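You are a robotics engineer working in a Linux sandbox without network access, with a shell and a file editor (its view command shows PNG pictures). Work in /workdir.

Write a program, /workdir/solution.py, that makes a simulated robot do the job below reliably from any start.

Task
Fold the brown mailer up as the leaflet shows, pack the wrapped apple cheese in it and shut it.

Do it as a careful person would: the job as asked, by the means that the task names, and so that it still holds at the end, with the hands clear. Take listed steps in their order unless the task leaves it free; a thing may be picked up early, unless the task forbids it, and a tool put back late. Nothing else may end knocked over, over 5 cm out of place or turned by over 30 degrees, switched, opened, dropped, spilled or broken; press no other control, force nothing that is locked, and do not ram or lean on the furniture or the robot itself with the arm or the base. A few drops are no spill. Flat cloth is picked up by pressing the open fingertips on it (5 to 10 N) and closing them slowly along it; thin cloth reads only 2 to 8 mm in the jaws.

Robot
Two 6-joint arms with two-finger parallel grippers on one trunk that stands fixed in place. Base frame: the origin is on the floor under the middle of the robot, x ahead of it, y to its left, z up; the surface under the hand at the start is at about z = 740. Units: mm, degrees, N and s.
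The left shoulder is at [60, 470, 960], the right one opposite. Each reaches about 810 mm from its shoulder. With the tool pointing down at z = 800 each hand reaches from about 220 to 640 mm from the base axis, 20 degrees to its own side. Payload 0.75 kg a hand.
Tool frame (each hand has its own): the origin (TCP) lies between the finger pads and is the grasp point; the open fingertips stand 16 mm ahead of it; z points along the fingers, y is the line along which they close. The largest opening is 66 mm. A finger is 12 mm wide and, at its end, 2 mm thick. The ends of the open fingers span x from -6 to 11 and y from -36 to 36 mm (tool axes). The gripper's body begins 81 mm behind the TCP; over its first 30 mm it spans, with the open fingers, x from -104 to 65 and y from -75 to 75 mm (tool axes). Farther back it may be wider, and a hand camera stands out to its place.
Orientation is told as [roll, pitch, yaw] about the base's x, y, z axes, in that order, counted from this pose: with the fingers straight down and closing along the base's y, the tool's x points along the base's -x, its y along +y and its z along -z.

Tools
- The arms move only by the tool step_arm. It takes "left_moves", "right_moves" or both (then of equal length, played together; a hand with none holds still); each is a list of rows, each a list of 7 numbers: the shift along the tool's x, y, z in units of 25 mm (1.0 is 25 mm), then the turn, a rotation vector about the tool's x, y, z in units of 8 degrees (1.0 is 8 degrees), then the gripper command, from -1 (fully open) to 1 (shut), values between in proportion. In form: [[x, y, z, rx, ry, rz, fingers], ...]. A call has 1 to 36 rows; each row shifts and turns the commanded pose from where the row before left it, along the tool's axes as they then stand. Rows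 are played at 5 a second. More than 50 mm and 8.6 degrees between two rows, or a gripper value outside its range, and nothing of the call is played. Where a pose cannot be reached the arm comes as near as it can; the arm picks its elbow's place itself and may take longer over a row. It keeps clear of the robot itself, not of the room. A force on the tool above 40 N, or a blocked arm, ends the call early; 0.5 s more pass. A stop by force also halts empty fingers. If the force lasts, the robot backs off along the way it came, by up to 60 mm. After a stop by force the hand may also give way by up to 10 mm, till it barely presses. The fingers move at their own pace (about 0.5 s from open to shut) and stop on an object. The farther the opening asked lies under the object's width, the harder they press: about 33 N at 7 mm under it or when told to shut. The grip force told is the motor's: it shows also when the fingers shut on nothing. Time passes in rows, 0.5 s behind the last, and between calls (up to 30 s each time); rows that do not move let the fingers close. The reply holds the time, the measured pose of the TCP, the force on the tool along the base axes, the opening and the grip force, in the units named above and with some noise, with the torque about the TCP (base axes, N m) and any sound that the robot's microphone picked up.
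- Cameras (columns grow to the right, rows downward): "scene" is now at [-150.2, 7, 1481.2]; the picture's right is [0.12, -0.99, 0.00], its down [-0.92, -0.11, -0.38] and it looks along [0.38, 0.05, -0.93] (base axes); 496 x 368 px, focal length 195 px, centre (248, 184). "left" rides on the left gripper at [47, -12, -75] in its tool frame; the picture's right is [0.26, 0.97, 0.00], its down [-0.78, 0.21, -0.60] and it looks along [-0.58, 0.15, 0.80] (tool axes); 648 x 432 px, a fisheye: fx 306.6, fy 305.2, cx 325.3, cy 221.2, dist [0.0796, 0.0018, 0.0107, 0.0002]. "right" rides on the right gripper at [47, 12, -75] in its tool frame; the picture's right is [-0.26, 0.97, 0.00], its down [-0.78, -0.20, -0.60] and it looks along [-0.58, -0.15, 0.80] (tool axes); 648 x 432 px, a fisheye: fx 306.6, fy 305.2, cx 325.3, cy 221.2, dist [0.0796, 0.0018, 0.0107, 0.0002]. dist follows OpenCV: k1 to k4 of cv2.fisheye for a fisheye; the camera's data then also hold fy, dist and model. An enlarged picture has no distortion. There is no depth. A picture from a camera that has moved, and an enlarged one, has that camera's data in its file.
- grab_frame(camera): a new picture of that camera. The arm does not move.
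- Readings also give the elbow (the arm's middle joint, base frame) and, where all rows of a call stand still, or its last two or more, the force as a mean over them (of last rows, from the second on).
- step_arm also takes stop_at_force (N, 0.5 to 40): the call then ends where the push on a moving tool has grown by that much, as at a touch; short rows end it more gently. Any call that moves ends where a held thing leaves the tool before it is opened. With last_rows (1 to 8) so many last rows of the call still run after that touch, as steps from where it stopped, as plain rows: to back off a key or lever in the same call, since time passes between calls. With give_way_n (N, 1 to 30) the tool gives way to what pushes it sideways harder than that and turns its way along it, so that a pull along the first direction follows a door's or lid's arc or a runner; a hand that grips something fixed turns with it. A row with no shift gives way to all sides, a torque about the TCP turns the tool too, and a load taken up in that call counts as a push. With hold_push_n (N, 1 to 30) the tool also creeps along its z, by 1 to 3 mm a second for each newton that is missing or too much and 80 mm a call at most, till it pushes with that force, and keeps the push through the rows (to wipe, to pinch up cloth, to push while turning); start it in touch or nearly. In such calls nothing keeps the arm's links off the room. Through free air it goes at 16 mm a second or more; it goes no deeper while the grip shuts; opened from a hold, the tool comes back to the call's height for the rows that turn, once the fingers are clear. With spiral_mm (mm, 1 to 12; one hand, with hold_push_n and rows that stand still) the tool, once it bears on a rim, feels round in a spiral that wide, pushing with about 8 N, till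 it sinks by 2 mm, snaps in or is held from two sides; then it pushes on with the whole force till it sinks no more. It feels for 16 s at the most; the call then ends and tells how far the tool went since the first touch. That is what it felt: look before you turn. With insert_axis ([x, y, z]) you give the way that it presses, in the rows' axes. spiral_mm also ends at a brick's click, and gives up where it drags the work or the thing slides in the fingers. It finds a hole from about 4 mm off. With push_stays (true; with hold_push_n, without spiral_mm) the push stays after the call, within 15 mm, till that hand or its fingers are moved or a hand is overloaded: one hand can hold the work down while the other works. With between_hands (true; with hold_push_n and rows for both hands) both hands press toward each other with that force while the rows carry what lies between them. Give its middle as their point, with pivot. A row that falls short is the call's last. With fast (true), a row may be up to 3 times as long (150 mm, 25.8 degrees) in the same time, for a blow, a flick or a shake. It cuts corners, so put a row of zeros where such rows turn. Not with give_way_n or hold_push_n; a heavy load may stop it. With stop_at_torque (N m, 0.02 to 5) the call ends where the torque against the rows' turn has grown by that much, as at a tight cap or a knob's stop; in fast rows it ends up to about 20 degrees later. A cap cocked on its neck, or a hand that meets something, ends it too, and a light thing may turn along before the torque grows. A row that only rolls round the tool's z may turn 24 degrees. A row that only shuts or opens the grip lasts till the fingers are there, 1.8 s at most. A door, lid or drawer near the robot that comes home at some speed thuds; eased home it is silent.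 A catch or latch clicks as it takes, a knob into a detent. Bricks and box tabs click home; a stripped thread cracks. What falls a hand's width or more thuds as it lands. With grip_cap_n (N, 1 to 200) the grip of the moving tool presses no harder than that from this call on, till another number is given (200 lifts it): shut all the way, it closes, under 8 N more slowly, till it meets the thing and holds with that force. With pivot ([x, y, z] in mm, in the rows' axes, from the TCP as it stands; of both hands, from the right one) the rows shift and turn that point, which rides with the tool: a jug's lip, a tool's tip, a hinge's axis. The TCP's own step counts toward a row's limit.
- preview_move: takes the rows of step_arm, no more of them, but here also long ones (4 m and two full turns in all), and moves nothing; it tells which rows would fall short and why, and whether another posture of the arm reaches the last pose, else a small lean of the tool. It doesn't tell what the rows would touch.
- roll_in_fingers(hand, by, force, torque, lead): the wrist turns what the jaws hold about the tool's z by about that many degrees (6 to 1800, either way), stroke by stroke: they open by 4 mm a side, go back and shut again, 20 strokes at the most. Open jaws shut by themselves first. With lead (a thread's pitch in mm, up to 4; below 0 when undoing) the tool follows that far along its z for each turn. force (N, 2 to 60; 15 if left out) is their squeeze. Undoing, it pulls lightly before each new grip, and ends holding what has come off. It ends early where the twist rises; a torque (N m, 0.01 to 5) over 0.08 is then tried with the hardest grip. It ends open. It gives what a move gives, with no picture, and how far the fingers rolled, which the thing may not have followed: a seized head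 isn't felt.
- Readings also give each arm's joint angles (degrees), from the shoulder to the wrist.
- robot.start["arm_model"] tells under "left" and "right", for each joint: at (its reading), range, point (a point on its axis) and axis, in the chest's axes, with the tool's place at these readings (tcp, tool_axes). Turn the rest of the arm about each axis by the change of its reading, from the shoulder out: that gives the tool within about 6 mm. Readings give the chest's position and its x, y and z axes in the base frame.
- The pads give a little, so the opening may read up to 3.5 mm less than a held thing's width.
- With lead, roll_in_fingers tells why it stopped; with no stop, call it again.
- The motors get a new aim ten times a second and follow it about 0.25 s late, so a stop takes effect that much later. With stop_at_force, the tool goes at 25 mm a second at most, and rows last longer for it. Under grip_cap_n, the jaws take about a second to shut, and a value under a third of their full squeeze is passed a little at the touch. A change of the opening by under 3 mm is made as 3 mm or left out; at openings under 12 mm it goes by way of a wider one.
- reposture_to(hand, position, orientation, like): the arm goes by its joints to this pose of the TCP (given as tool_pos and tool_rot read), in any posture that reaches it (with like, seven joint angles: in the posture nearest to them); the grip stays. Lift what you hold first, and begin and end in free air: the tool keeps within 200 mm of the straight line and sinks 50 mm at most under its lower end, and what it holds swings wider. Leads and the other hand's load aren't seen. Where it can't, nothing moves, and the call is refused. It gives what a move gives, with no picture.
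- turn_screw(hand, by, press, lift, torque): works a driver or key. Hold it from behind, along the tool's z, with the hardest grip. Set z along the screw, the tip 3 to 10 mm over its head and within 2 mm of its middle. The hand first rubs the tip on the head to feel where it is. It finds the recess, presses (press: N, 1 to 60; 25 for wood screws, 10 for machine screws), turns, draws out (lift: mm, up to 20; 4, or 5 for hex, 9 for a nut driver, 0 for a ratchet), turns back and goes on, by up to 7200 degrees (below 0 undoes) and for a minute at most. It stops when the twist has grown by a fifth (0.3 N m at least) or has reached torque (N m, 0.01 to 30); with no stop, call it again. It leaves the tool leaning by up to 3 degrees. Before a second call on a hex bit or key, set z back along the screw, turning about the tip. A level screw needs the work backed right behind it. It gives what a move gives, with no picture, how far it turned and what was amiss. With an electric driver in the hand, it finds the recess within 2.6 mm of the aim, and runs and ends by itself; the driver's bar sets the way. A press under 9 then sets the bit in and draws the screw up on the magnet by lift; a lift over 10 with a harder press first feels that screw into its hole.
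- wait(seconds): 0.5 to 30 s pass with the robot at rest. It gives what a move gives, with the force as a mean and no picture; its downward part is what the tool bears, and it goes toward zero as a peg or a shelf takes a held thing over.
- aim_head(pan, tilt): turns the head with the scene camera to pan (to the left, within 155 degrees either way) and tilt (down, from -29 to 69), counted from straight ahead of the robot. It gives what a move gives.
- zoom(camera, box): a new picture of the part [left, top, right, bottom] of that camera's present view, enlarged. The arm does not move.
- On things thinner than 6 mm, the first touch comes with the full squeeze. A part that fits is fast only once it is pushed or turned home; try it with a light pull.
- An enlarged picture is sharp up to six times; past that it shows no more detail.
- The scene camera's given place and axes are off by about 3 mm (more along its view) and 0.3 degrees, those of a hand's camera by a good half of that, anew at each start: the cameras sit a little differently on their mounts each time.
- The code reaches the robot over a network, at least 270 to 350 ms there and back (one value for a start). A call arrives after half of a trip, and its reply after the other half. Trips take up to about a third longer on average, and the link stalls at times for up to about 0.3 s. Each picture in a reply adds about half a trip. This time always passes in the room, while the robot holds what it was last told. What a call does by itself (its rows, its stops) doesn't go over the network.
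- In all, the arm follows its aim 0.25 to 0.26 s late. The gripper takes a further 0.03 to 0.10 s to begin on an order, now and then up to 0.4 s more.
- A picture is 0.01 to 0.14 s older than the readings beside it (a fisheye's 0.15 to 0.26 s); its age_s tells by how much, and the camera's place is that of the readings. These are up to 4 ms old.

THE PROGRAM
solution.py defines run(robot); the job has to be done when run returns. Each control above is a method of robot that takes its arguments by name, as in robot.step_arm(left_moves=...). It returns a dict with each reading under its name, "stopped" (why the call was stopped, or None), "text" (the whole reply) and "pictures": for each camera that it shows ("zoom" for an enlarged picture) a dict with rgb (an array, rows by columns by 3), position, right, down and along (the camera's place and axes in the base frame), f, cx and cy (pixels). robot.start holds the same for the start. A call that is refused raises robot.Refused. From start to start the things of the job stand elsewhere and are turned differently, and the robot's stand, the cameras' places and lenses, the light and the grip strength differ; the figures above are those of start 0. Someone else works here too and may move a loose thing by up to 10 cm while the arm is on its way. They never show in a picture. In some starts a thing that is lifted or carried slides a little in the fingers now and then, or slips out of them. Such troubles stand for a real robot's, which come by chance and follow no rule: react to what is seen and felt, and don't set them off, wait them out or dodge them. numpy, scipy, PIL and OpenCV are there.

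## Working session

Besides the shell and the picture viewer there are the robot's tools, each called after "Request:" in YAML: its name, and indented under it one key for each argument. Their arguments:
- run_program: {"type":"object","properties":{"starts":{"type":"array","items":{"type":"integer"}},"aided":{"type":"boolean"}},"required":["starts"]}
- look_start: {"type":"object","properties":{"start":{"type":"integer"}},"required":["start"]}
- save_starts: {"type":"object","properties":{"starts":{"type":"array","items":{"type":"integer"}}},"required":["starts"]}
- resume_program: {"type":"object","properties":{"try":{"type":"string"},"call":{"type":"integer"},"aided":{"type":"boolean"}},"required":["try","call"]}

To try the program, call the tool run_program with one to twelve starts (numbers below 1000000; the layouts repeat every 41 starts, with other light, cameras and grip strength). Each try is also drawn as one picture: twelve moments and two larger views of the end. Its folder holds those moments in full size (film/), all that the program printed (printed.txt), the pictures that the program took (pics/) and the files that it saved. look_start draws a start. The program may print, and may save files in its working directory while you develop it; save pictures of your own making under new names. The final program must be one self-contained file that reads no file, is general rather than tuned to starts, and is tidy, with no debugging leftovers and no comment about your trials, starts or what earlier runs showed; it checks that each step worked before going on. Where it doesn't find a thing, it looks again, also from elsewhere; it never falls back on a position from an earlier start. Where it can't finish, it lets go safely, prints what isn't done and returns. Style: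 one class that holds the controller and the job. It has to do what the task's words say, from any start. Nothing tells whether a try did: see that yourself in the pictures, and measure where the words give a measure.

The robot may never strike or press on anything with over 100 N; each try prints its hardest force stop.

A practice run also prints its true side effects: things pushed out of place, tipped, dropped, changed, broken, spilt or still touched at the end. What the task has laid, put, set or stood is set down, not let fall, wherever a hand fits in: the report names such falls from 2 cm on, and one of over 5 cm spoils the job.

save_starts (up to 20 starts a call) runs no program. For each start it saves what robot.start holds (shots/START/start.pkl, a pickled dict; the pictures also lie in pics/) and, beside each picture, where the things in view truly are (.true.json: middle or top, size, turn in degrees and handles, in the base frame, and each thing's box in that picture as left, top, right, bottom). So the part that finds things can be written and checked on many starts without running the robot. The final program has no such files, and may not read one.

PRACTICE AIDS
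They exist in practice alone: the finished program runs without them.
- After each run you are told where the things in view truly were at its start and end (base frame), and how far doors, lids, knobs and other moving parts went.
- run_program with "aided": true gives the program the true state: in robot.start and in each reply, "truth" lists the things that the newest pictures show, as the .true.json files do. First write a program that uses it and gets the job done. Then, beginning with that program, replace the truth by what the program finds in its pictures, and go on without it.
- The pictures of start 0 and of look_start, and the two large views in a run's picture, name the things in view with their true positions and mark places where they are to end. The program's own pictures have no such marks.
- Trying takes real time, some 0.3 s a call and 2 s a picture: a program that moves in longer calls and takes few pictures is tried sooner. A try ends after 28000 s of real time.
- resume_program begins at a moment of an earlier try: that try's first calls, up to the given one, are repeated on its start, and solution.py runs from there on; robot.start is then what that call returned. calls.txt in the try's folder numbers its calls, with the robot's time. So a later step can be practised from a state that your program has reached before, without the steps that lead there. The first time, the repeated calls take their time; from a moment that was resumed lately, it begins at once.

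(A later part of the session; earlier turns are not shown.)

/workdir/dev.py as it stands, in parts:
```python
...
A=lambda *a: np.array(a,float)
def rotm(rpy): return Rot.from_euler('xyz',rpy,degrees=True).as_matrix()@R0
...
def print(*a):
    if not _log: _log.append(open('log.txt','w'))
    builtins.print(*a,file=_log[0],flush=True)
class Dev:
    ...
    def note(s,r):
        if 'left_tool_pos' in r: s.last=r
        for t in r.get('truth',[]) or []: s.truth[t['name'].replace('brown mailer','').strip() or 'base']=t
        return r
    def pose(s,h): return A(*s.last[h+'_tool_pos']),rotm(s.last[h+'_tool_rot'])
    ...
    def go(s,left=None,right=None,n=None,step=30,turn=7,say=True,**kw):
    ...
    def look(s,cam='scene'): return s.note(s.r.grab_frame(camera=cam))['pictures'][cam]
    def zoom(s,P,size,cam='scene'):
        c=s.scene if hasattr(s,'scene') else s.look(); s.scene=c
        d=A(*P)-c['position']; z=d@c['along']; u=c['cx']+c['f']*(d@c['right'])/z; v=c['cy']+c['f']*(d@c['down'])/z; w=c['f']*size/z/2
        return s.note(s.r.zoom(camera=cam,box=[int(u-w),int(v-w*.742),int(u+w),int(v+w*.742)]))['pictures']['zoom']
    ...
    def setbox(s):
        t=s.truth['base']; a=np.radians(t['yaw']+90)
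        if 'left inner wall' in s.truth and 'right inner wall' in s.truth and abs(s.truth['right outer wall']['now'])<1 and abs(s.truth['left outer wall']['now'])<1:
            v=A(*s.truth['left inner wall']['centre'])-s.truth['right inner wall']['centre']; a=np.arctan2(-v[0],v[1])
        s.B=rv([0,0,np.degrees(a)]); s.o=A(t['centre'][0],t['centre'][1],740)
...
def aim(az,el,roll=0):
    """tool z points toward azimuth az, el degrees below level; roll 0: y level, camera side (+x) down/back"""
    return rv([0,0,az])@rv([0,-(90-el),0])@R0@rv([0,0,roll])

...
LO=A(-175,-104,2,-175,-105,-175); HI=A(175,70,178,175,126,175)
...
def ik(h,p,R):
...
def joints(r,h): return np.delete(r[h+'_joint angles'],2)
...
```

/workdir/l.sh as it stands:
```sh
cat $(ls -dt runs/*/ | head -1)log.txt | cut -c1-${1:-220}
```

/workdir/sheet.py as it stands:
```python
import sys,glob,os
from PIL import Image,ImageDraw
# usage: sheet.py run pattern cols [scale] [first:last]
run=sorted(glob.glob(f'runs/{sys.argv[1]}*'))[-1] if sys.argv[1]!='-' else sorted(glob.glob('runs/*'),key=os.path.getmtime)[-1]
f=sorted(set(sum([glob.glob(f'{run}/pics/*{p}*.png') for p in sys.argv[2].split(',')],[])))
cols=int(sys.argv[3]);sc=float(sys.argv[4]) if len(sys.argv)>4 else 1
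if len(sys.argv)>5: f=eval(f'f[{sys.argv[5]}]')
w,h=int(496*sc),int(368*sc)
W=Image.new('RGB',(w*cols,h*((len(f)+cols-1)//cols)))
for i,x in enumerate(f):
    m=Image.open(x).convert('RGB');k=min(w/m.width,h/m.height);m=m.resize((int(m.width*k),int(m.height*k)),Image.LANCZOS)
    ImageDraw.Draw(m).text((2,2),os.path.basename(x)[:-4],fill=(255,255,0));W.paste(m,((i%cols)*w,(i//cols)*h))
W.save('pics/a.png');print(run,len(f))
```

Request:
resume_program:
  try: "017_start39"
  call: 46
  aided: true

```text
start 39: the program ran to its end; ended at 135 s after 39 calls; force stops 0; side effects: parcel box is still touched; picture: runs/020_start39/film.png
truly, at the start (base frame, mm): brown mailer middle [320.0, 117.0, 741.0], turned -89.0 degrees; wrapped apple cheese middle [266.0, -230.0, 756.0], turned -92.0 degrees; brown mailer inside top [324.0, 117.0, 743.0], turned -89.0 degrees; brown mailer left outer wall middle [316.0, 247.0, 741.0], turned to 0.0 degrees (shut 90.0, open 0.0); brown mailer right inner wall middle [325.0, -82.0, 741.0], turned to 0.0 degrees (shut 90.0, open 0.0); brown mailer back wall middle [413.0, 120.0, 741.0], turned to -0.0 degrees (shut 90.0, open 0.0); brown mailer right wall top middle [324.0, -47.0, 741.0], turned to 0.0 degrees (shut 90.0, open 0.0); brown mailer front wall middle [227.0, 115.0, 741.0], turned to 0.0 degrees (shut 90.0, open 0.0); brown mailer right front ear middle [231.0, -7.0, 741.0], turned to -0.0 degrees (shut 90.0, open 0.0); brown mailer right outer wall middle [323.0, -13.0, 741.0], turned to 0.0 degrees (shut 90.0, open 0.0); brown mailer left back ear middle [408.0, 242.0, 741.0], turned to 0.0 degrees (shut 90.0, open 0.0); brown mailer left wall top middle [315.0, 282.0, 741.0], turned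 to 0.0 degrees (shut 90.0, open 0.0); brown mailer left front ear middle [225.0, 237.0, 741.0], turned to -0.0 degrees (shut 90.0, open 0.0); brown mailer left inner wall middle [314.0, 316.0, 741.0], turned to 0.0 degrees (shut 90.0, open 0.0); brown mailer right back ear middle [414.0, -3.0, 741.0], turned to 0.0 degrees (shut 90.0, open 0.0); brown mailer lid middle [504.0, 122.0, 741.0], turned to 0.0 degrees (shut 90.0, open 0.0)
truly, at the end (base frame, mm): brown mailer middle [310.0, 106.0, 741.0], turned -88.0 degrees; wrapped apple cheese middle [266.0, -230.0, 756.0], turned -92.0 degrees; brown mailer inside top [314.0, 106.0, 743.0], turned -88.0 degrees; brown mailer right outer wall middle [314.0, -24.0, 742.0], turned to 0.0 degrees (shut 90.0, open 0.0); brown mailer left inner wall middle [306.0, 198.0, 840.0], turned to 1.5 degrees (shut 90.0, open 0.0); brown mailer right wall top middle [315.0, -59.0, 742.0], turned to -0.0 degrees (shut 90.0, open 0.0); brown mailer left wall top middle [306.0, 209.0, 808.0], turned to 23.3 degrees (shut 90.0, open 0.0); brown mailer right back ear middle [406.0, -13.0, 742.0], turned to 0.0 degrees (shut 90.0, open 0.0); brown mailer right inner wall middle [317.0, -93.0, 742.0], turned to -0.0 degrees (shut 90.0, open 0.0); brown mailer right front ear middle [222.0, -20.0, 742.0], turned to 0.0 degrees (shut 90.0, open 0.0); brown mailer left outer wall middle [306.0, 207.0, 773.0], turned to 84.1 degrees (shut 90.0, open 0.0); brown mailer back wall middle [403.0, 109.0, 741.0], turned to 0.0 degrees (shut 90.0, open 0.0); brown mailer front wall middle [217.0, 102.0, 742.0], turned to 0.0 degrees (shut 90.0, open 0.0); brown mailer left front ear middle [214.0, 225.0, 742.0], turned to 0.0 degrees (shut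 90.0, open 0.0); brown mailer right lid wing middle [499.0, 2.0, 742.0], turned to 0.0 degrees (shut 90.0, open 0.0); brown mailer left back ear middle [397.0, 231.0, 742.0], turned to 0.0 degrees (shut 90.0, open 0.0)
truly, parts that move: brown mailer left outer wall turns from 90 (shut) to 0 (open) degrees: 0 at the start, 0 to 142.4 on the way, 84.1 at the end; brown mailer right inner wall turns from 90 (shut) to 0 (open) degrees: 0 at the start, 0 to 0 on the way, -0 at the end; brown mailer back wall turns from 90 (shut) to 0 (open) degrees: -0 at the start, -0 to -0 on the way, 0 at the end; brown mailer right wall top turns from 90 (shut) to 0 (open) degrees: 0 at the start, 0 to 0 on the way, -0 at the end; brown mailer front wall turns from 90 (shut) to 0 (open) degrees: 0 at the start, 0 to 0 on the way, 0 at the end; brown mailer right front ear turns from 90 (shut) to 0 (open) degrees: -0 at the start, -0 to -0 on the way, 0 at the end; brown mailer right outer wall turns from 90 (shut) to 0 (open) degrees: 0 at the start, 0 to 0 on the way, 0 at the end; brown mailer left back ear turns from 90 (shut) to 0 (open) degrees: 0 at the start, 0 to 0 on the way, 0 at the end
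```

```bash
cd /workdir && sh l.sh && python3 sheet.py - zoom 5 0.6
```

```text
t70 r tip [ -4.2 -89.8   9.4] err -4 -5 -8 F -1 -3 3 w0
force r (0, 0, -10) -> [ -6.2 -93.5  -1.2] [-2.1 -0.   5.2]
force r (0, 0, -12) -> [ -6.4 -94.   -1.3] [ 4.1  1.1 12.3]
   ang {'left inner wall': 4, 'left wall top': 5, 'left outer wall': 86} [310.0, 106.0, 741.0] -88.0 0
   ang {'left inner wall': 1, 'left wall top': 1, 'left outer wall': 42} [310.0, 106.0, 741.0] -88.0 0
   ang {'left inner wall': 3, 'left wall top': 3, 'left outer wall': 86} [310.0, 106.0, 741.0] -88.0 0
   ang {'left inner wall': 1, 'left wall top': 1, 'left outer wall': 48} [310.0, 106.0, 741.0] -88.0 0
   ang {'left inner wall': 3, 'left wall top': 3, 'left outer wall': 113} [310.0, 106.0, 741.0] -88.0 0
   ang {'left inner wall': 1, 'left wall top': 1, 'left outer wall': 56} [310.0, 106.0, 741.0] -88.0 0
   ang {'left inner wall': 2, 'left wall top': 3, 'left outer wall': 134} [310.0, 106.0, 741.0] -88.0 0
   ang {'left inner wall': 1, 'left wall top': 1, 'left outer wall': 68} [310.0, 106.0, 741.0] -88.0 0
   ang {'left inner wall': 12, 'left wall top': 17, 'left outer wall': 142} [310.0, 106.0, 741.0] -88.0 0
   ang {'left inner wall': 2, 'left wall top': 4, 'left outer wall': 76} [310.0, 106.0, 741.0] -88.0 0
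   ang {'left inner wall': 9, 'left wall top': 43, 'left outer wall': 142} [310.0, 106.0, 741.0] -88.0 0
   ang {'left inner wall': 2, 'left wall top': 20, 'left outer wall': 82} [310.0, 106.0, 741.0] -88.0 0
   ang {'left inner wall': 9, 'left wall top': 44, 'left outer wall': 142} [310.0, 106.0, 741.0] -88.0 0
   ang {'left inner wall': 2, 'left wall top': 23, 'left outer wall': 84} [310.0, 106.0, 741.0] -88.0 0
   ang {'left inner wall': 2, 'left wall top': 23, 'left outer wall': 84} [310.0, 106.0, 741.0] -88.0 0
runs/020_start39 16
```

View /workdir/pics/a.png

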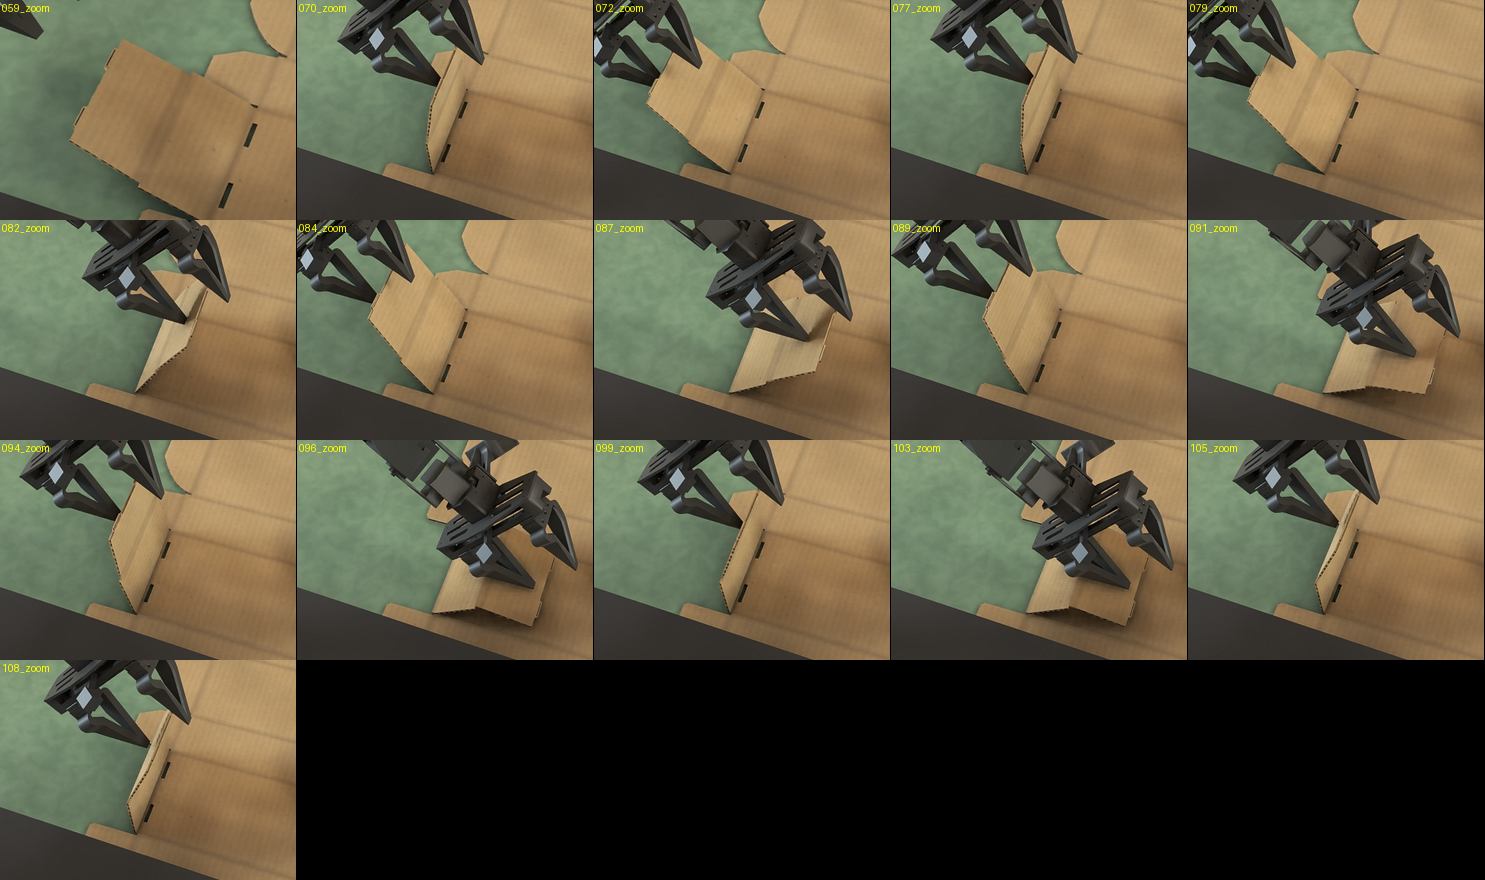

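```bash
cd /workdir
cat geo.py survey.py; ls runs; ls -la --time-style=full-iso runs/020_start39 runs/020_start39/pics | head -40; cat runs/020_start39/calls.txt | tail -12 | cut -c1-200; cat runs/020_start39/pics/070_zoom.json
```

```text
import json,pickle,numpy as np,collections,cv2
from PIL import Image
D=collections.defaultdict(list)
for s in range(41):
    th={}
    for c in ['scene','left','right']:
        for t in json.load(open(f'shots/{s}/pics/000_{c}.true.json'))['things']: th[t['name']]=t
    m=th['brown mailer'];a=np.radians(m['yaw']+90)
    R=np.array([[np.cos(a),np.sin(a),0],[-np.sin(a),np.cos(a),0],[0,0,1]]);c=np.array(m['centre'])*[1,1,0]
    for n,t in th.items():
        for k in('centre','pivot','top'):
            if k in t and 'mailer' in n: D[n,k].append(R@(np.array(t[k])-c))
        if 'handles' in t: D[n,'h'].append(R@(np.array(t['handles'][0])-c))
for k in sorted(D): print(k,len(D[k]),np.mean(D[k],0).round(1))
j=json.load(open('runs/005_start24/pics/010_zoom.json'));im=np.array(Image.open('runs/005_start24/pics/010_zoom.png').convert('RGB'))
a=np.radians(10);S=2.0
X,Y=np.meshgrid(np.arange(330,-150,-1/S),np.arange(260,-260,-1/S),indexing='ij')
P=np.stack([398+X*np.cos(a)-Y*np.sin(a),213+X*np.sin(a)+Y*np.cos(a),743+0*X],-1)-j['position']
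u=j['cx']+j['f']*(P@j['right'])/(P@j['along']);v=j['cy']+j['f']*(P@j['down'])/(P@j['along'])
o=cv2.remap(im,u.astype('f4'),v.astype('f4'),cv2.INTER_CUBIC)
for x in range(-150,330,50):
    cv2.putText(o,str(x),(0,int((330-x)*S)),0,.4,(255,255,0));cv2.line(o,(0,int((330-x)*S)),(30,int((330-x)*S)),(255,255,0))
Image.fromarray(o).save('pics/a.png')
import json,pickle,glob,numpy as np
from PIL import Image
ims=[]
for s in list(range(46))+[82,83]:
    th={}
    for c in ['scene','left','right']:
        for t in json.load(open(f'shots/{s}/pics/000_{c}.true.json'))['things']: th[t['name']]=t
    st=pickle.load(open(f'shots/{s}/start.pkl','rb'))
    m=th.get('brown mailer');c=th.get('wrapped apple cheese')
    print(s,m['centre'],m['size'],m['yaw'],'|',c and (c['centre'],c['size'],c['yaw']),len(th),st['left_tool_pos'],st['right_tool_pos'],[n for n in th if 'mailer' not in n and 'cheese' not in n])
    ims.append(st['pictures']['scene']['rgb'])
for k in range(0,48,12):
    g=np.vstack([np.hstack([im[:250] for im in ims[k+r*3:k+r*3+3]]) for r in range(4)])
    Image.fromarray(g).save(f'pics/survey{k}.png')
002_start1
005_start24
006_start39
007_start39
008_start39
009_start39
010_start39
011_start39
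012_start39
013_start39
014_start39
015_start39
016_start39
017_start39
018_start39
019_start39
020_start39
runs/020_start39:
total 1608
drwxr-xr-x  4 agent agent    4096 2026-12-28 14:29:23.714714933 +0000 .
drwxr-xr-x 19 agent agent    4096 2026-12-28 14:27:05.618709109 +0000 ..
-rw-r--r--  1 agent agent    1517 1970-01-01 00:00:00.000000000 +0000 calls.txt
drwxr-xr-x  2 agent agent    4096 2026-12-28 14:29:23.698714933 +0000 film
-rw-r--r--  1 agent agent 1343652 1970-01-01 00:00:00.000000000 +0000 film.png
-rw-r--r--  1 agent agent    1733 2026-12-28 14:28:58.794713882 +0000 log.txt
drwxr-xr-x  2 agent agent    4096 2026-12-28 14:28:58.792598860 +0000 pics
-rw-r--r--  1 agent agent       0 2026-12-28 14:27:05.900757583 +0000 printed.txt
-rw-r--r--  1 agent agent  267449 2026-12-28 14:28:45.358566761 +0000 rec.pkl
-rw-r--r--  1 agent agent     974 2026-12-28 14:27:05.624297325 +0000 solution.py

runs/020_start39/pics:
total 3600
drwxr-xr-x 2 agent agent   4096 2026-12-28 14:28:58.792598860 +0000 .
drwxr-xr-x 4 agent agent   4096 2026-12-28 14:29:23.714714933 +0000 ..
-rw-r--r-- 1 agent agent    197 1970-01-01 00:00:00.000000000 +0000 059_zoom.json
-rw-r--r-- 1 agent agent 186126 1970-01-01 00:00:00.000000000 +0000 059_zoom.png
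-rw-r--r-- 1 agent agent    195 1970-01-01 00:00:00.000000000 +0000 069_scene.json
-rw-r--r-- 1 agent agent 250439 1970-01-01 00:00:00.000000000 +0000 069_scene.png
-rw-r--r-- 1 agent agent    195 1970-01-01 00:00:00.000000000 +0000 070_zoom.json
-rw-r--r-- 1 agent agent 205778 1970-01-01 00:00:00.000000000 +0000 070_zoom.png
-rw-r--r-- 1 agent agent    196 1970-01-01 00:00:00.000000000 +0000 072_zoom.json
-rw-r--r-- 1 agent agent 206133 1970-01-01 00:00:00.000000000 +0000 072_zoom.png
-rw-r--r-- 1 agent agent    196 1970-01-01 00:00:00.000000000 +0000 077_zoom.json
-rw-r--r-- 1 agent agent 205438 1970-01-01 00:00:00.000000000 +0000 077_zoom.png
-rw-r--r-- 1 agent agent    196 1970-01-01 00:00:00.000000000 +0000 079_zoom.json
-rw-r--r-- 1 agent agent 206039 1970-01-01 00:00:00.000000000 +0000 079_zoom.png
-rw-r--r-- 1 agent agent    196 1970-01-01 00:00:00.000000000 +0000 082_zoom.json
-rw-r--r-- 1 agent agent 208846 1970-01-01 00:00:00.000000000 +0000 082_zoom.png
-rw-r--r-- 1 agent agent    196 1970-01-01 00:00:00.000000000 +0000 084_zoom.json
-rw-r--r-- 1 agent agent 206061 1970-01-01 00:00:00.000000000 +0000 084_zoom.png
-rw-r--r-- 1 agent agent    195 1970-01-01 00:00:00.000000000 +0000 087_zoom.json
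-rw-r--r-- 1 agent agent 211598 1970-01-01 00:00:00.000000000 +0000 087_zoom.png
-rw-r--r-- 1 agent agent    196 1970-01-01 00:00:00.000000000 +0000 089_zoom.json
-rw-r--r-- 1 agent agent 205749 1970-01-01 00:00:00.000000000 +0000 089_zoom.png
-rw-r--r-- 1 agent agent    199 1970-01-01 00:00:00.000000000 +0000 091_zoom.json
-rw-r--r-- 1 agent agent 215218 1970-01-01 00:00:00.000000000 +0000 091_zoom.png
-rw-r--r-- 1 agent agent    196 1970-01-01 00:00:00.000000000 +0000 094_zoom.json
74 108.9 s zoom
75 111.5 s step_arm
76 111.8 s zoom
77 113.9 s step_arm
78 114.2 s zoom
79 116.7 s step_arm
80 122.5 s wait
81 122.8 s zoom
82 125.0 s step_arm
83 125.3 s zoom
84 134.2 s wait
85 134.5 s zoom
{"position": [-139.3, 24.7, 1495.7], "right": [0.3425, -0.9395, 0.0], "down": [-0.7687, -0.2803, -0.575], "along": [0.5402, 0.1969, -0.8182], "f": 1224.4, "cx": 272.5, "cy": 164.9, "age_s": 0.02}
```

```bash
cd /workdir && cat > solution.py <<'E'
import sys; sys.path.insert(0,'/workdir')
from dev import *
import time
def run(robot):
    d=Dev(robot); d.setbox(); print(time.time())
    park={'left':A(250,500,950),'right':A(250,-450,950)}
    for h in park:
        d.note(robot.reposture_to(hand=h,position=list(park[h]),orientation=[0,0,0])); d.cmd[h]=(park[h],rotm([0,0,0]))
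    o=d.o
    d.zoom(o+A(90,0,0),700)
    for X,Y in((-20,110),(-20,-110),(190,80),(190,-80)): d.zoom(o+A(X,Y,0),380)
    for h,s in(('left',1),('right',-1)):
        y0=o[1] if s>0 else o[1]-60
        for X,Y,Z,az,el,roll in((0,230,70,-90,40,-90),(0,230,40,-90,40,-90),(0,120,90,-90,40,-90),(150,150,70,-90,40,-90),(0,100,90,-90,65,-90),(0,90,100,-60,55,-60),(-20,80,100,0,89,0),(0,60,70,-45,60,-45),
                            (-130,30,70,-30,45,-90),(-130,30,70,-30,45,0),(-100,90,90,-20,70,-20),(0,140,100,-90,89,-45),(60,120,120,-110,50,-110),(0,170,60,-70,45,-70)):
            R=aim(s*az,el,s*roll); p=A(o[0]+X,y0+s*Y,740+Z)-R[:,2]*16
            q=ik(h,p,R)
            if q is None or (q<LO).any() or (q>HI).any(): print('skip',h,X,Y,q); continue
            d.go(**{h:(p,R)},say=False); d.look(h); print(h,X,Y,Z,az,el,roll,q,q-joints(d.last,h)*(A(-1,1,1,-1,1,-1) if 0 else 1),d.pose(h)[0]-p)
        d.go(**{h:(park[h],rotm([0,0,0]))},say=False)
    print(time.time())
E
```

```text
(no output)
```

Request:
run_program:
  starts: [39,80,121]
  aided: true

```text
start 39: the program ran to its end; ended at 82 s after 66 calls; force stops 0; side effects: none; picture: runs/021_start39/film.png
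truly, at the start (base frame, mm): brown mailer middle [320.0, 117.0, 741.0], turned -89.0 degrees; wrapped apple cheese middle [266.0, -230.0, 756.0], turned -92.0 degrees; brown mailer inside top [324.0, 117.0, 743.0], turned -89.0 degrees; brown mailer left outer wall middle [316.0, 247.0, 741.0], turned to 0.0 degrees (shut 90.0, open 0.0); brown mailer right inner wall middle [325.0, -82.0, 741.0], turned to 0.0 degrees (shut 90.0, open 0.0); brown mailer back wall middle [413.0, 120.0, 741.0], turned to -0.0 degrees (shut 90.0, open 0.0); brown mailer right wall top middle [324.0, -47.0, 741.0], turned to 0.0 degrees (shut 90.0, open 0.0); brown mailer front wall middle [227.0, 115.0, 741.0], turned to 0.0 degrees (shut 90.0, open 0.0); brown mailer right front ear middle [231.0, -7.0, 741.0], turned to -0.0 degrees (shut 90.0, open 0.0); brown mailer right outer wall middle [323.0, -13.0, 741.0], turned to 0.0 degrees (shut 90.0, open 0.0); brown mailer left back ear middle [408.0, 242.0, 741.0], turned to 0.0 degrees (shut 90.0, open 0.0); brown mailer left wall top middle [315.0, 282.0, 741.0], turned to 0.0 degrees (shut 90.0, open 0.0); brown mailer left front ear middle [225.0, 237.0, 741.0], turned to -0.0 degrees (shut 90.0, open 0.0); brown mailer left inner wall middle [314.0, 316.0, 741.0], turned to 0.0 degrees (shut 90.0, open 0.0); brown mailer right back ear middle [414.0, -3.0, 741.0], turned to 0.0 degrees (shut 90.0, open 0.0); brown mailer lid middle [504.0, 122.0, 741.0], turned to 0.0 degrees (shut 90.0, open 0.0)
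truly, at the end (base frame, mm): brown mailer middle [320.0, 117.0, 741.0], turned -89.0 degrees; wrapped apple cheese middle [269.0, -209.0, 756.0], turned -89.0 degrees; brown mailer inside top [324.0, 117.0, 743.0], turned -89.0 degrees; brown mailer left lid wing middle [502.0, 233.0, 741.0], turned to 0.0 degrees (shut 90.0, open 0.0); brown mailer left back ear middle [408.0, 242.0, 741.0], turned to 0.0 degrees (shut 90.0, open 0.0); work kitchen light switch middle [801.0, 610.0, 1100.0], turned to 14.0 degrees (shut 0.0, open 14.0); brown mailer tuck flap middle [592.0, 124.0, 741.0], turned to 0.0 degrees (shut 90.0, open 0.0); brown mailer lid middle [504.0, 122.0, 741.0], turned to 0.0 degrees (shut 90.0, open 0.0); brown mailer left inner wall middle [314.0, 316.0, 741.0], turned to 0.0 degrees (shut 90.0, open 0.0); brown mailer left wall top middle [315.0, 282.0, 741.0], turned to 0.0 degrees (shut 90.0, open 0.0); brown mailer left outer wall middle [316.0, 247.0, 741.0], turned to 0.0 degrees (shut 90.0, open 0.0); brown mailer back wall middle [413.0, 120.0, 741.0], turned to -0.0 degrees (shut 90.0, open 0.0)
truly, parts that move: brown mailer left outer wall turns from 90 (shut) to 0 (open) degrees: 0 at the start, 0 to 0 on the way, 0 at the end; brown mailer right inner wall turns from 90 (shut) to 0 (open) degrees: 0 at the start, 0 to 0 on the way, 0 at the end; brown mailer back wall turns from 90 (shut) to 0 (open) degrees: -0 at the start, -0 to -0 on the way, -0 at the end; brown mailer right wall top turns from 90 (shut) to 0 (open) degrees: 0 at the start, 0 to 0 on the way, 0 at the end; brown mailer front wall turns from 90 (shut) to 0 (open) degrees: 0 at the start, 0 to 0 on the way, 0 at the end; brown mailer right front ear turns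 from 90 (shut) to 0 (open) degrees: -0 at the start, -0 to -0 on the way, -0 at the end; brown mailer right outer wall turns from 90 (shut) to 0 (open) degrees: 0 at the start, 0 to 0 on the way, 0 at the end; brown mailer left back ear turns from 90 (shut) to 0 (open) degrees: 0 at the start, 0 to 0 on the way, 0 at the end

start 80: the program ran to its end; ended at 86 s after 66 calls; force stops 0; side effects: none; picture: runs/021_start80/film.png
truly, at the start (base frame, mm): brown mailer middle [320.0, 117.0, 741.0], turned -89.0 degrees; wrapped apple cheese middle [266.0, -230.0, 756.0], turned -92.0 degrees; brown mailer inside top [324.0, 117.0, 743.0], turned -89.0 degrees; brown mailer left outer wall middle [316.0, 247.0, 741.0], turned to 0.0 degrees (shut 90.0, open 0.0); brown mailer left back ear middle [408.0, 242.0, 741.0], turned to 0.0 degrees (shut 90.0, open 0.0); brown mailer left wall top middle [315.0, 282.0, 741.0], turned to 0.0 degrees (shut 90.0, open 0.0); brown mailer left inner wall middle [314.0, 316.0, 741.0], turned to 0.0 degrees (shut 90.0, open 0.0); brown mailer right inner wall middle [325.0, -82.0, 741.0], turned to 0.0 degrees (shut 90.0, open 0.0); brown mailer right wall top middle [324.0, -47.0, 741.0], turned to 0.0 degrees (shut 90.0, open 0.0); brown mailer right front ear middle [231.0, -7.0, 741.0], turned to -0.0 degrees (shut 90.0, open 0.0); brown mailer right outer wall middle [323.0, -13.0, 741.0], turned to 0.0 degrees (shut 90.0, open 0.0); brown mailer back wall middle [413.0, 120.0, 741.0], turned to -0.0 degrees (shut 90.0, open 0.0); brown mailer left front ear middle [225.0, 237.0, 741.0], turned to -0.0 degrees (shut 90.0, open 0.0); brown mailer left lid wing middle [502.0, 233.0, 741.0],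 turned to 0.0 degrees (shut 90.0, open 0.0); brown mailer front wall middle [227.0, 115.0, 741.0], turned to 0.0 degrees (shut 90.0, open 0.0); brown mailer right back ear middle [414.0, -3.0, 741.0], turned to 0.0 degrees (shut 90.0, open 0.0)
truly, at the end (base frame, mm): brown mailer middle [320.0, 117.0, 741.0], turned -89.0 degrees; wrapped apple cheese middle [273.0, -208.0, 756.0], turned -82.0 degrees; brown mailer inside top [324.0, 117.0, 743.0], turned -89.0 degrees; brown mailer left lid wing middle [502.0, 233.0, 741.0], turned to 0.0 degrees (shut 90.0, open 0.0); brown mailer left back ear middle [408.0, 242.0, 741.0], turned to 0.0 degrees (shut 90.0, open 0.0); work kitchen light switch middle [801.0, 610.0, 1100.0], turned to 14.0 degrees (shut 0.0, open 14.0); brown mailer lid middle [504.0, 122.0, 741.0], turned to 0.0 degrees (shut 90.0, open 0.0); brown mailer tuck flap middle [592.0, 124.0, 741.0], turned to 0.0 degrees (shut 90.0, open 0.0); brown mailer left inner wall middle [314.0, 316.0, 741.0], turned to 0.0 degrees (shut 90.0, open 0.0); brown mailer left wall top middle [315.0, 282.0, 741.0], turned to 0.0 degrees (shut 90.0, open 0.0); brown mailer left outer wall middle [316.0, 247.0, 741.0], turned to 0.0 degrees (shut 90.0, open 0.0); brown mailer back wall middle [413.0, 120.0, 741.0], turned to -0.0 degrees (shut 90.0, open 0.0)
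truly, parts that move: brown mailer left outer wall turns from 90 (shut) to 0 (open) degrees: 0 at the start, 0 to 0 on the way, 0 at the end; brown mailer left back ear turns from 90 (shut) to 0 (open) degrees: 0 at the start, 0 to 0 on the way, 0 at the end; brown mailer left wall top turns from 90 (shut) to 0 (open) degrees: 0 at the start, 0 to 0 on the way, 0 at the end; brown mailer left inner wall turns from 90 (shut) to 0 (open) degrees: 0 at the start, 0 to 0 on the way, 0 at the end; brown mailer right inner wall turns from 90 (shut) to 0 (open) degrees: 0 at the start, 0 to 0 on the way, 0 at the end; brown mailer right wall top turns from 90 (shut) to 0 (open) degrees: 0 at the start, 0 to 0 on the way, 0 at the end; brown mailer right front ear turns from 90 (shut) to 0 (open) degrees: -0 at the start, -0 to -0 on the way, -0 at the end; brown mailer right outer wall turns from 90 (shut) to 0 (open) degrees: 0 at the start, 0 to 0 on the way, 0 at the end

start 121: the program ran to its end; ended at 86 s after 66 calls; force stops 0; side effects: none; picture: runs/021_start121/film.png
truly, at the start (base frame, mm): brown mailer middle [320.0, 117.0, 741.0], turned -89.0 degrees; wrapped apple cheese middle [266.0, -230.0, 756.0], turned -92.0 degrees; brown mailer inside top [324.0, 117.0, 743.0], turned -89.0 degrees; brown mailer right inner wall middle [325.0, -82.0, 741.0], turned to 0.0 degrees (shut 90.0, open 0.0); brown mailer right wall top middle [324.0, -47.0, 741.0], turned to 0.0 degrees (shut 90.0, open 0.0); brown mailer left outer wall middle [316.0, 247.0, 741.0], turned to 0.0 degrees (shut 90.0, open 0.0); brown mailer left back ear middle [408.0, 242.0, 741.0], turned to 0.0 degrees (shut 90.0, open 0.0); brown mailer left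 wall top middle [315.0, 282.0, 741.0], turned to 0.0 degrees (shut 90.0, open 0.0); brown mailer right outer wall middle [323.0, -13.0, 741.0], turned to 0.0 degrees (shut 90.0, open 0.0); brown mailer left inner wall middle [314.0, 316.0, 741.0], turned to 0.0 degrees (shut 90.0, open 0.0); brown mailer back wall middle [413.0, 120.0, 741.0], turned to -0.0 degrees (shut 90.0, open 0.0); brown mailer right front ear middle [231.0, -7.0, 741.0], turned to -0.0 degrees (shut 90.0, open 0.0); brown mailer left front ear middle [225.0, 237.0, 741.0], turned to -0.0 degrees (shut 90.0, open 0.0); brown mailer right back ear middle [414.0, -3.0, 741.0], turned to 0.0 degrees (shut 90.0, open 0.0); brown mailer left lid wing middle [502.0, 233.0, 741.0], turned to 0.0 degrees (shut 90.0, open 0.0); brown mailer front wall middle [227.0, 115.0, 741.0], turned to 0.0 degrees (shut 90.0, open 0.0)
truly, at the end (base frame, mm): brown mailer middle [320.0, 117.0, 741.0], turned -89.0 degrees; wrapped apple cheese middle [271.0, -210.0, 756.0], turned -88.0 degrees; brown mailer inside top [324.0, 117.0, 743.0], turned -89.0 degrees; brown mailer left lid wing middle [502.0, 233.0, 741.0], turned to 0.0 degrees (shut 90.0, open 0.0); brown mailer left back ear middle [408.0, 242.0, 741.0], turned to 0.0 degrees (shut 90.0, open 0.0); brown mailer lid middle [504.0, 122.0, 741.0], turned to 0.0 degrees (shut 90.0, open 0.0); brown mailer tuck flap middle [592.0, 124.0, 741.0], turned to 0.0 degrees (shut 90.0, open 0.0); brown mailer left inner wall middle [314.0, 316.0, 741.0], turned to 0.0 degrees (shut 90.0, open 0.0); brown mailer left wall top middle [315.0, 282.0, 741.0], turned to 0.0 degrees (shut 90.0, open 0.0); brown mailer left outer wall middle [316.0, 247.0, 741.0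], turned to 0.0 degrees (shut 90.0, open 0.0); brown mailer back wall middle [413.0, 120.0, 741.0], turned to -0.0 degrees (shut 90.0, open 0.0)
truly, parts that move: brown mailer right inner wall turns from 90 (shut) to 0 (open) degrees: 0 at the start, 0 to 0 on the way, 0 at the end; brown mailer right wall top turns from 90 (shut) to 0 (open) degrees: 0 at the start, 0 to 0 on the way, 0 at the end; brown mailer left outer wall turns from 90 (shut) to 0 (open) degrees: 0 at the start, 0 to 0 on the way, 0 at the end; brown mailer left back ear turns from 90 (shut) to 0 (open) degrees: 0 at the start, 0 to 0 on the way, 0 at the end; brown mailer left wall top turns from 90 (shut) to 0 (open) degrees: 0 at the start, 0 to 0 on the way, 0 at the end; brown mailer right outer wall turns from 90 (shut) to 0 (open) degrees: 0 at the start, 0 to 0 on the way, 0 at the end; brown mailer left inner wall turns from 90 (shut) to 0 (open) degrees: 0 at the start, 0 to 0 on the way, 0 at the end; brown mailer back wall turns from 90 (shut) to 0 (open) degrees: -0 at the start, -0 to -0 on the way, -0 at the end
```

```bash
cd /workdir; sh l.sh; for r in runs/02[123]*; do head -1 $r/log.txt; tail -1 $r/log.txt; done
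```

```text
1798468528.6151755
left 0 230 70 -90 40 -90 [ -9.2  18.1 139.7  64.8  56.7 -63.5] [ 0.4 -0.1 -0.5  0.9  0.4 -0.7] [-5.   2.5 -2.9]
left 0 230 40 -90 40 -90 [ -9.2  24.8 139.1  68.6  54.3 -70.4] [ 0.3 -0.4 -0.5  0.2 -0.  -0.3] [-4.3  0.6 -1.8]
left 0 120 90 -90 40 -90 [ 14.6  14.3 138.7  80.8  48.7 -54.1] [ 0.4 -1.3 -0.6  0.4 -0.1  0.5] [-6.6  3.6 -8.6]
left 150 150 70 -90 40 -90 [  5.3  33.7 105.7  64.4  57.8 -39.9] [-0.2 -0.3 -0.9 -0.1  0.2  0.4] [-6.8 -1.1 -5.5]
left 0 100 90 -90 65 -90 [ 31.9   8.6 129.1  38.9  34.8   0.9] [ 0.1 -1.3 -0.  -0.1 -0.1  0. ] [-2.3  1.9 -7.7]
left 0 90 100 -60 55 -60 [ 38.2   2.4 140.8  73.5  12.8 -31.2] [ 0.4 -1.2  0.2  2.1 -0.5 -1.3] [-1.1  2.9 -7. ]
left -20 80 100 0 89 0 [ 49.1  12.6 115.2  -1.   51.5  49.7] [ 0.2 -0.3 -1.  -0.2  0.4  0.2] [-3.1  5.6 -5.7]
left 0 60 70 -45 60 -45 [ 49.7  10.5 134.9 -26.9   5.2  75.9] [ 0.5 -0.4  0.3 -3.4 -0.7  3.5] [ 1.2  3.3 -2.1]
   ! ['left hand out of reach, approached as far as the arm can: row 3 (row 3: joint 6 at its end (1 is at the shoulder); short by 8.0 mm and 4.0 degrees)']
left -130 30 70 -30 45 -90 [  90.5   13.4  143.3  -93.6   38.1 -124. ] [  32.1    3.7    3.     6.5   29.  -296.3] [96.6 24.7 -3.5]
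left -130 30 70 -30 45 0 [ 90.5  13.4 143.3 -93.6  38.1 146. ] [31.7  3.8  2.7  8.7 28.6 61. ] [94.9 24.2 -3.4]
left -100 90 90 -20 70 -20 [ 69.1  -0.2 139.5 -30.3  30.9  94. ] [ 13.2 -12.6  21.8  -3.1 -13.5  60.4] [112.1 -18.8  15.2]
left 0 140 100 -90 89 -45 [ 38.8   8.4 121.4   1.   49.5  -6.8] [ -8.9 -29.2  50.1  21.3 -31.4  22.5] [116.5 -99.7  23.4]
   ! ['left hand out of reach, approached as far as the arm can: row 7 (row 7: joint 2 at its end (1 is at the shoulder); short by 7.0 mm and 6.0 degrees)']
left 60 120 120 -110 50 -110 [ 15.6  19.3 111.9  46.5  62.1 -12. ] [-23.5 -44.9  93.5  42.8 -51.7  -3. ] [  85.9 -124.6   12.5]
left 0 170 60 -70 45 -70 [ 10.8  12.6 150.4 103.   38.6 -86.3] [-12.7 -20.2  66.6  84.8 -22.9 -45.4] [172.7 -73.3  42.4]
right 0 230 70 -90 40 -90 [ 26.9  20.7 133.8  93.   43.2 -55.8] [ 0.4 -0.1 -0.7  1.   0.5 -0.6] [-4.2 -5.8 -4.8]
right 0 230 40 -90 40 -90 [ 26.9  26.8 133.2  98.8  43.7 -63.8] [-0.3  1.9  0.1  0.3 -1.5 -1. ] [ 0.5  6.4 15.6]
right 0 120 90 -90 40 -90 [ 42.9  23.9 119.6  93.8  34.2 -39.2] [ 0.2 -1.4 -0.7  0.2  0.   0.1] [ -5.1  -6.4 -14.6]
right 150 150 70 -90 40 -90 [ 27.3  40.2  92.1  70.6  46.2 -24.3] [ 0.  -0.6 -0.7  0.1  0.3  0.2] [-5.1 -3.  -9.7]
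right 0 100 90 -90 65 -90 [ 52.3  25.6 101.   26.1  36.   33.3] [ 0.3 -1.9 -0.6 -0.2 -0.1  0.4] [ -3.6  -7.1 -18.2]
right 0 90 100 -60 55 -60 [ 59.   20.9 111.5   2.6  12.7  56.7] [ 0.4 -1.7 -0.  -1.6 -0.3  1.8] [ -0.5  -5.4 -15.2]
right -20 80 100 0 89 0 [62.1 36.4 75.1 -1.  68.  62.5] [ 0.2 -0.5 -1.1 -0.1  0.4  0.4] [-0.9 -6.4 -9.2]
right 0 60 70 -45 60 -45 [ 64.8  30.  100.  -25.2  23.5  85.6] [ 0.4 -1.8  0.1 -1.7 -0.3  1.7] [ -0.2  -6.5 -17.2]
   ! ["right hand out of reach, approached as far as the arm can: row 5 (row 5: the arm would meet the robot's body; short by 9.0 mm and 4.0 degrees)"]
right -130 30 70 -30 45 -90 [  90.3   32.9  103.4  -69.    41.1 -155.9] [  14.9    2.6   -3.2   -6.8   16.2 -313.9] [ 78.7 -23.4 -10.3]
   ! ["right hand out of reach, approached as far as the arm can: row 12 (row 12: the arm would meet the robot's body; short by 0.0 mm and 7.0 degrees)"]
right -130 30 70 -30 45 0 [ 90.3  32.9 103.4 -69.   41.1 114.1] [13.8  2.7 -3.4 -7.5 16.2 30.5] [ 69.4 -20.9 -10.7]
right -100 90 90 -20 70 -20 [ 77.6  24.4 101.5 -23.8  45.7  93.1] [11.4 -5.7 10.7 -8.8 -6.5 34.2] [79.  -7.  -3.4]
right 0 140 100 -90 89 -45 [55.8 28.8 88.7  0.6 61.7 10.5] [  5.1 -22.2  39.1   3.3 -25.6  18.7] [88.2 23.8 -5.9]
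   ! ['right hand out of reach, approached as far as the arm can: row 6 (row 6: joint 2 at its end (1 is at the shoulder); short by 5.0 mm and 3.0 degrees)']
right 60 120 120 -110 50 -110 [37.  31.1 91.2 48.3 55.4  9.2] [ -4.1 -38.5  77.4  27.2 -48.6  -4.7] [ 62.4  32.  -14.5]
right 0 170 60 -70 45 -70 [ 45.8  20.6 132.4 131.1  22.6 -81. ] [ 12.5 -12.2  33.7  91.  -16.6 -48.8] [107.9 -10.   -5.6]
1798468624.0013435
1798468528.6151755
1798468624.0013435
1798468528.5910544
1798468620.5813622
1798468528.7417285
1798468623.6156476
```

```bash
cd /workdir
ls runs/021_start39/pics | tr '\n' ' '; cat runs/021_start39/pics/*_left.json | head -c 700; cat > geo2.py <<'E'
import json,glob,numpy as np,cv2
from PIL import Image
fs=sorted(glob.glob('runs/021_start39/pics/*zoom.png'))
a=np.radians(1.5);S=3.0
out=[]
for f,(x0,x1,y0,y1) in((fs[3],(100,310,0,160)),(fs[1],(-135,135,60,240))):
    j=json.load(open(f[:-3]+'json'));im=np.array(Image.open(f).convert('RGB'))
    X,Y=np.meshgrid(np.arange(x1,x0,-1/S),np.arange(y1,y0,-1/S),indexing='ij')
    P=np.stack([320+X*np.cos(a)-Y*np.sin(a),117+X*np.sin(a)+Y*np.cos(a),743+0*X],-1)-j['position']
    u=j['cx']+j['f']*(P@j['right'])/(P@j['along']);v=j['cy']+j['f']*(P@j['down'])/(P@j['along'])
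    o=cv2.remap(im,u.astype('f4'),v.astype('f4'),cv2.INTER_CUBIC)
    out.append(np.pad(o,((0,810-o.shape[0]),(0,0),(0,0))))
Image.fromarray(np.hstack(out)).save('pics/a.png')
E
python3 geo2.py; cp pics/a.png pics/b.png; python3 sheet.py 021_start39 left,right 4 0.75 1:25:2
```

```text
000_left.json 000_left.png 000_right.json 000_right.png 000_scene.json 000_scene.png 003_scene.json 003_scene.png 004_zoom.json 004_zoom.png 005_zoom.json 005_zoom.png 006_zoom.json 006_zoom.png 007_zoom.json 007_zoom.png 008_zoom.json 008_zoom.png 010_left.json 010_left.png 013_left.json 013_left.png 015_left.json 015_left.png 018_left.json 018_left.png 020_left.json 020_left.png 022_left.json 022_left.png 025_left.json 025_left.png 027_left.json 027_left.png 029_left.json 029_left.png 032_left.json 032_left.png 034_left.json 034_left.png 037_left.json 037_left.png 039_left.json 039_left.png 041_left.json 041_left.png 046_right.json 046_right.png 048_right.json 048_right.png 050_right.json 050_right.png 053_right.json 053_right.png 055_right.json 055_right.png 057_right.json 057_right.png 060_right.json 060_right.png 062_right.json 062_right.png 064_right.json 064_right.png 067_right.json 067_right.png 069_right.json 069_right.png 072_right.json 072_right.png 074_right.json 074_right.png 076_right.json 076_right.png {"position": [273.9, 137.2, 1106.1], "right": [-0.2538, 0.9671, 0.0181], "down": [0.7838, 0.1947, 0.5898], "along": [0.5669, 0.1639, -0.8073], "f": 306.6, "cx": 325.3, "cy": 221.2, "fy": 305.2, "dist": [0.0796, 0.0018, 0.0107, 0.0002], "model": "fisheye", "age_s": 0.205}{"position": [269.0, 409.2, 875.8], "right": [-0.2665, 0.6239, -0.7347], "down": [0.7741, 0.5927, 0.2226], "along": [0.5743, -0.5093, -0.6409], "f": 306.6, "cx": 325.3, "cy": 221.2, "fy": 305.2, "dist": [0.0796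, 0.0018, 0.0107, 0.0002], "model": "fisheye", "age_s": 0.229}{"position": [267.9, 408.8, 847.1], "right": [-0.2703, 0.6202, -0.7364], "down": [0.7756, 0.5935, 0.2151], "along": [0.5704, -0.5131, -0.6414], "f": 306.6, "runs/021_start39 12
```

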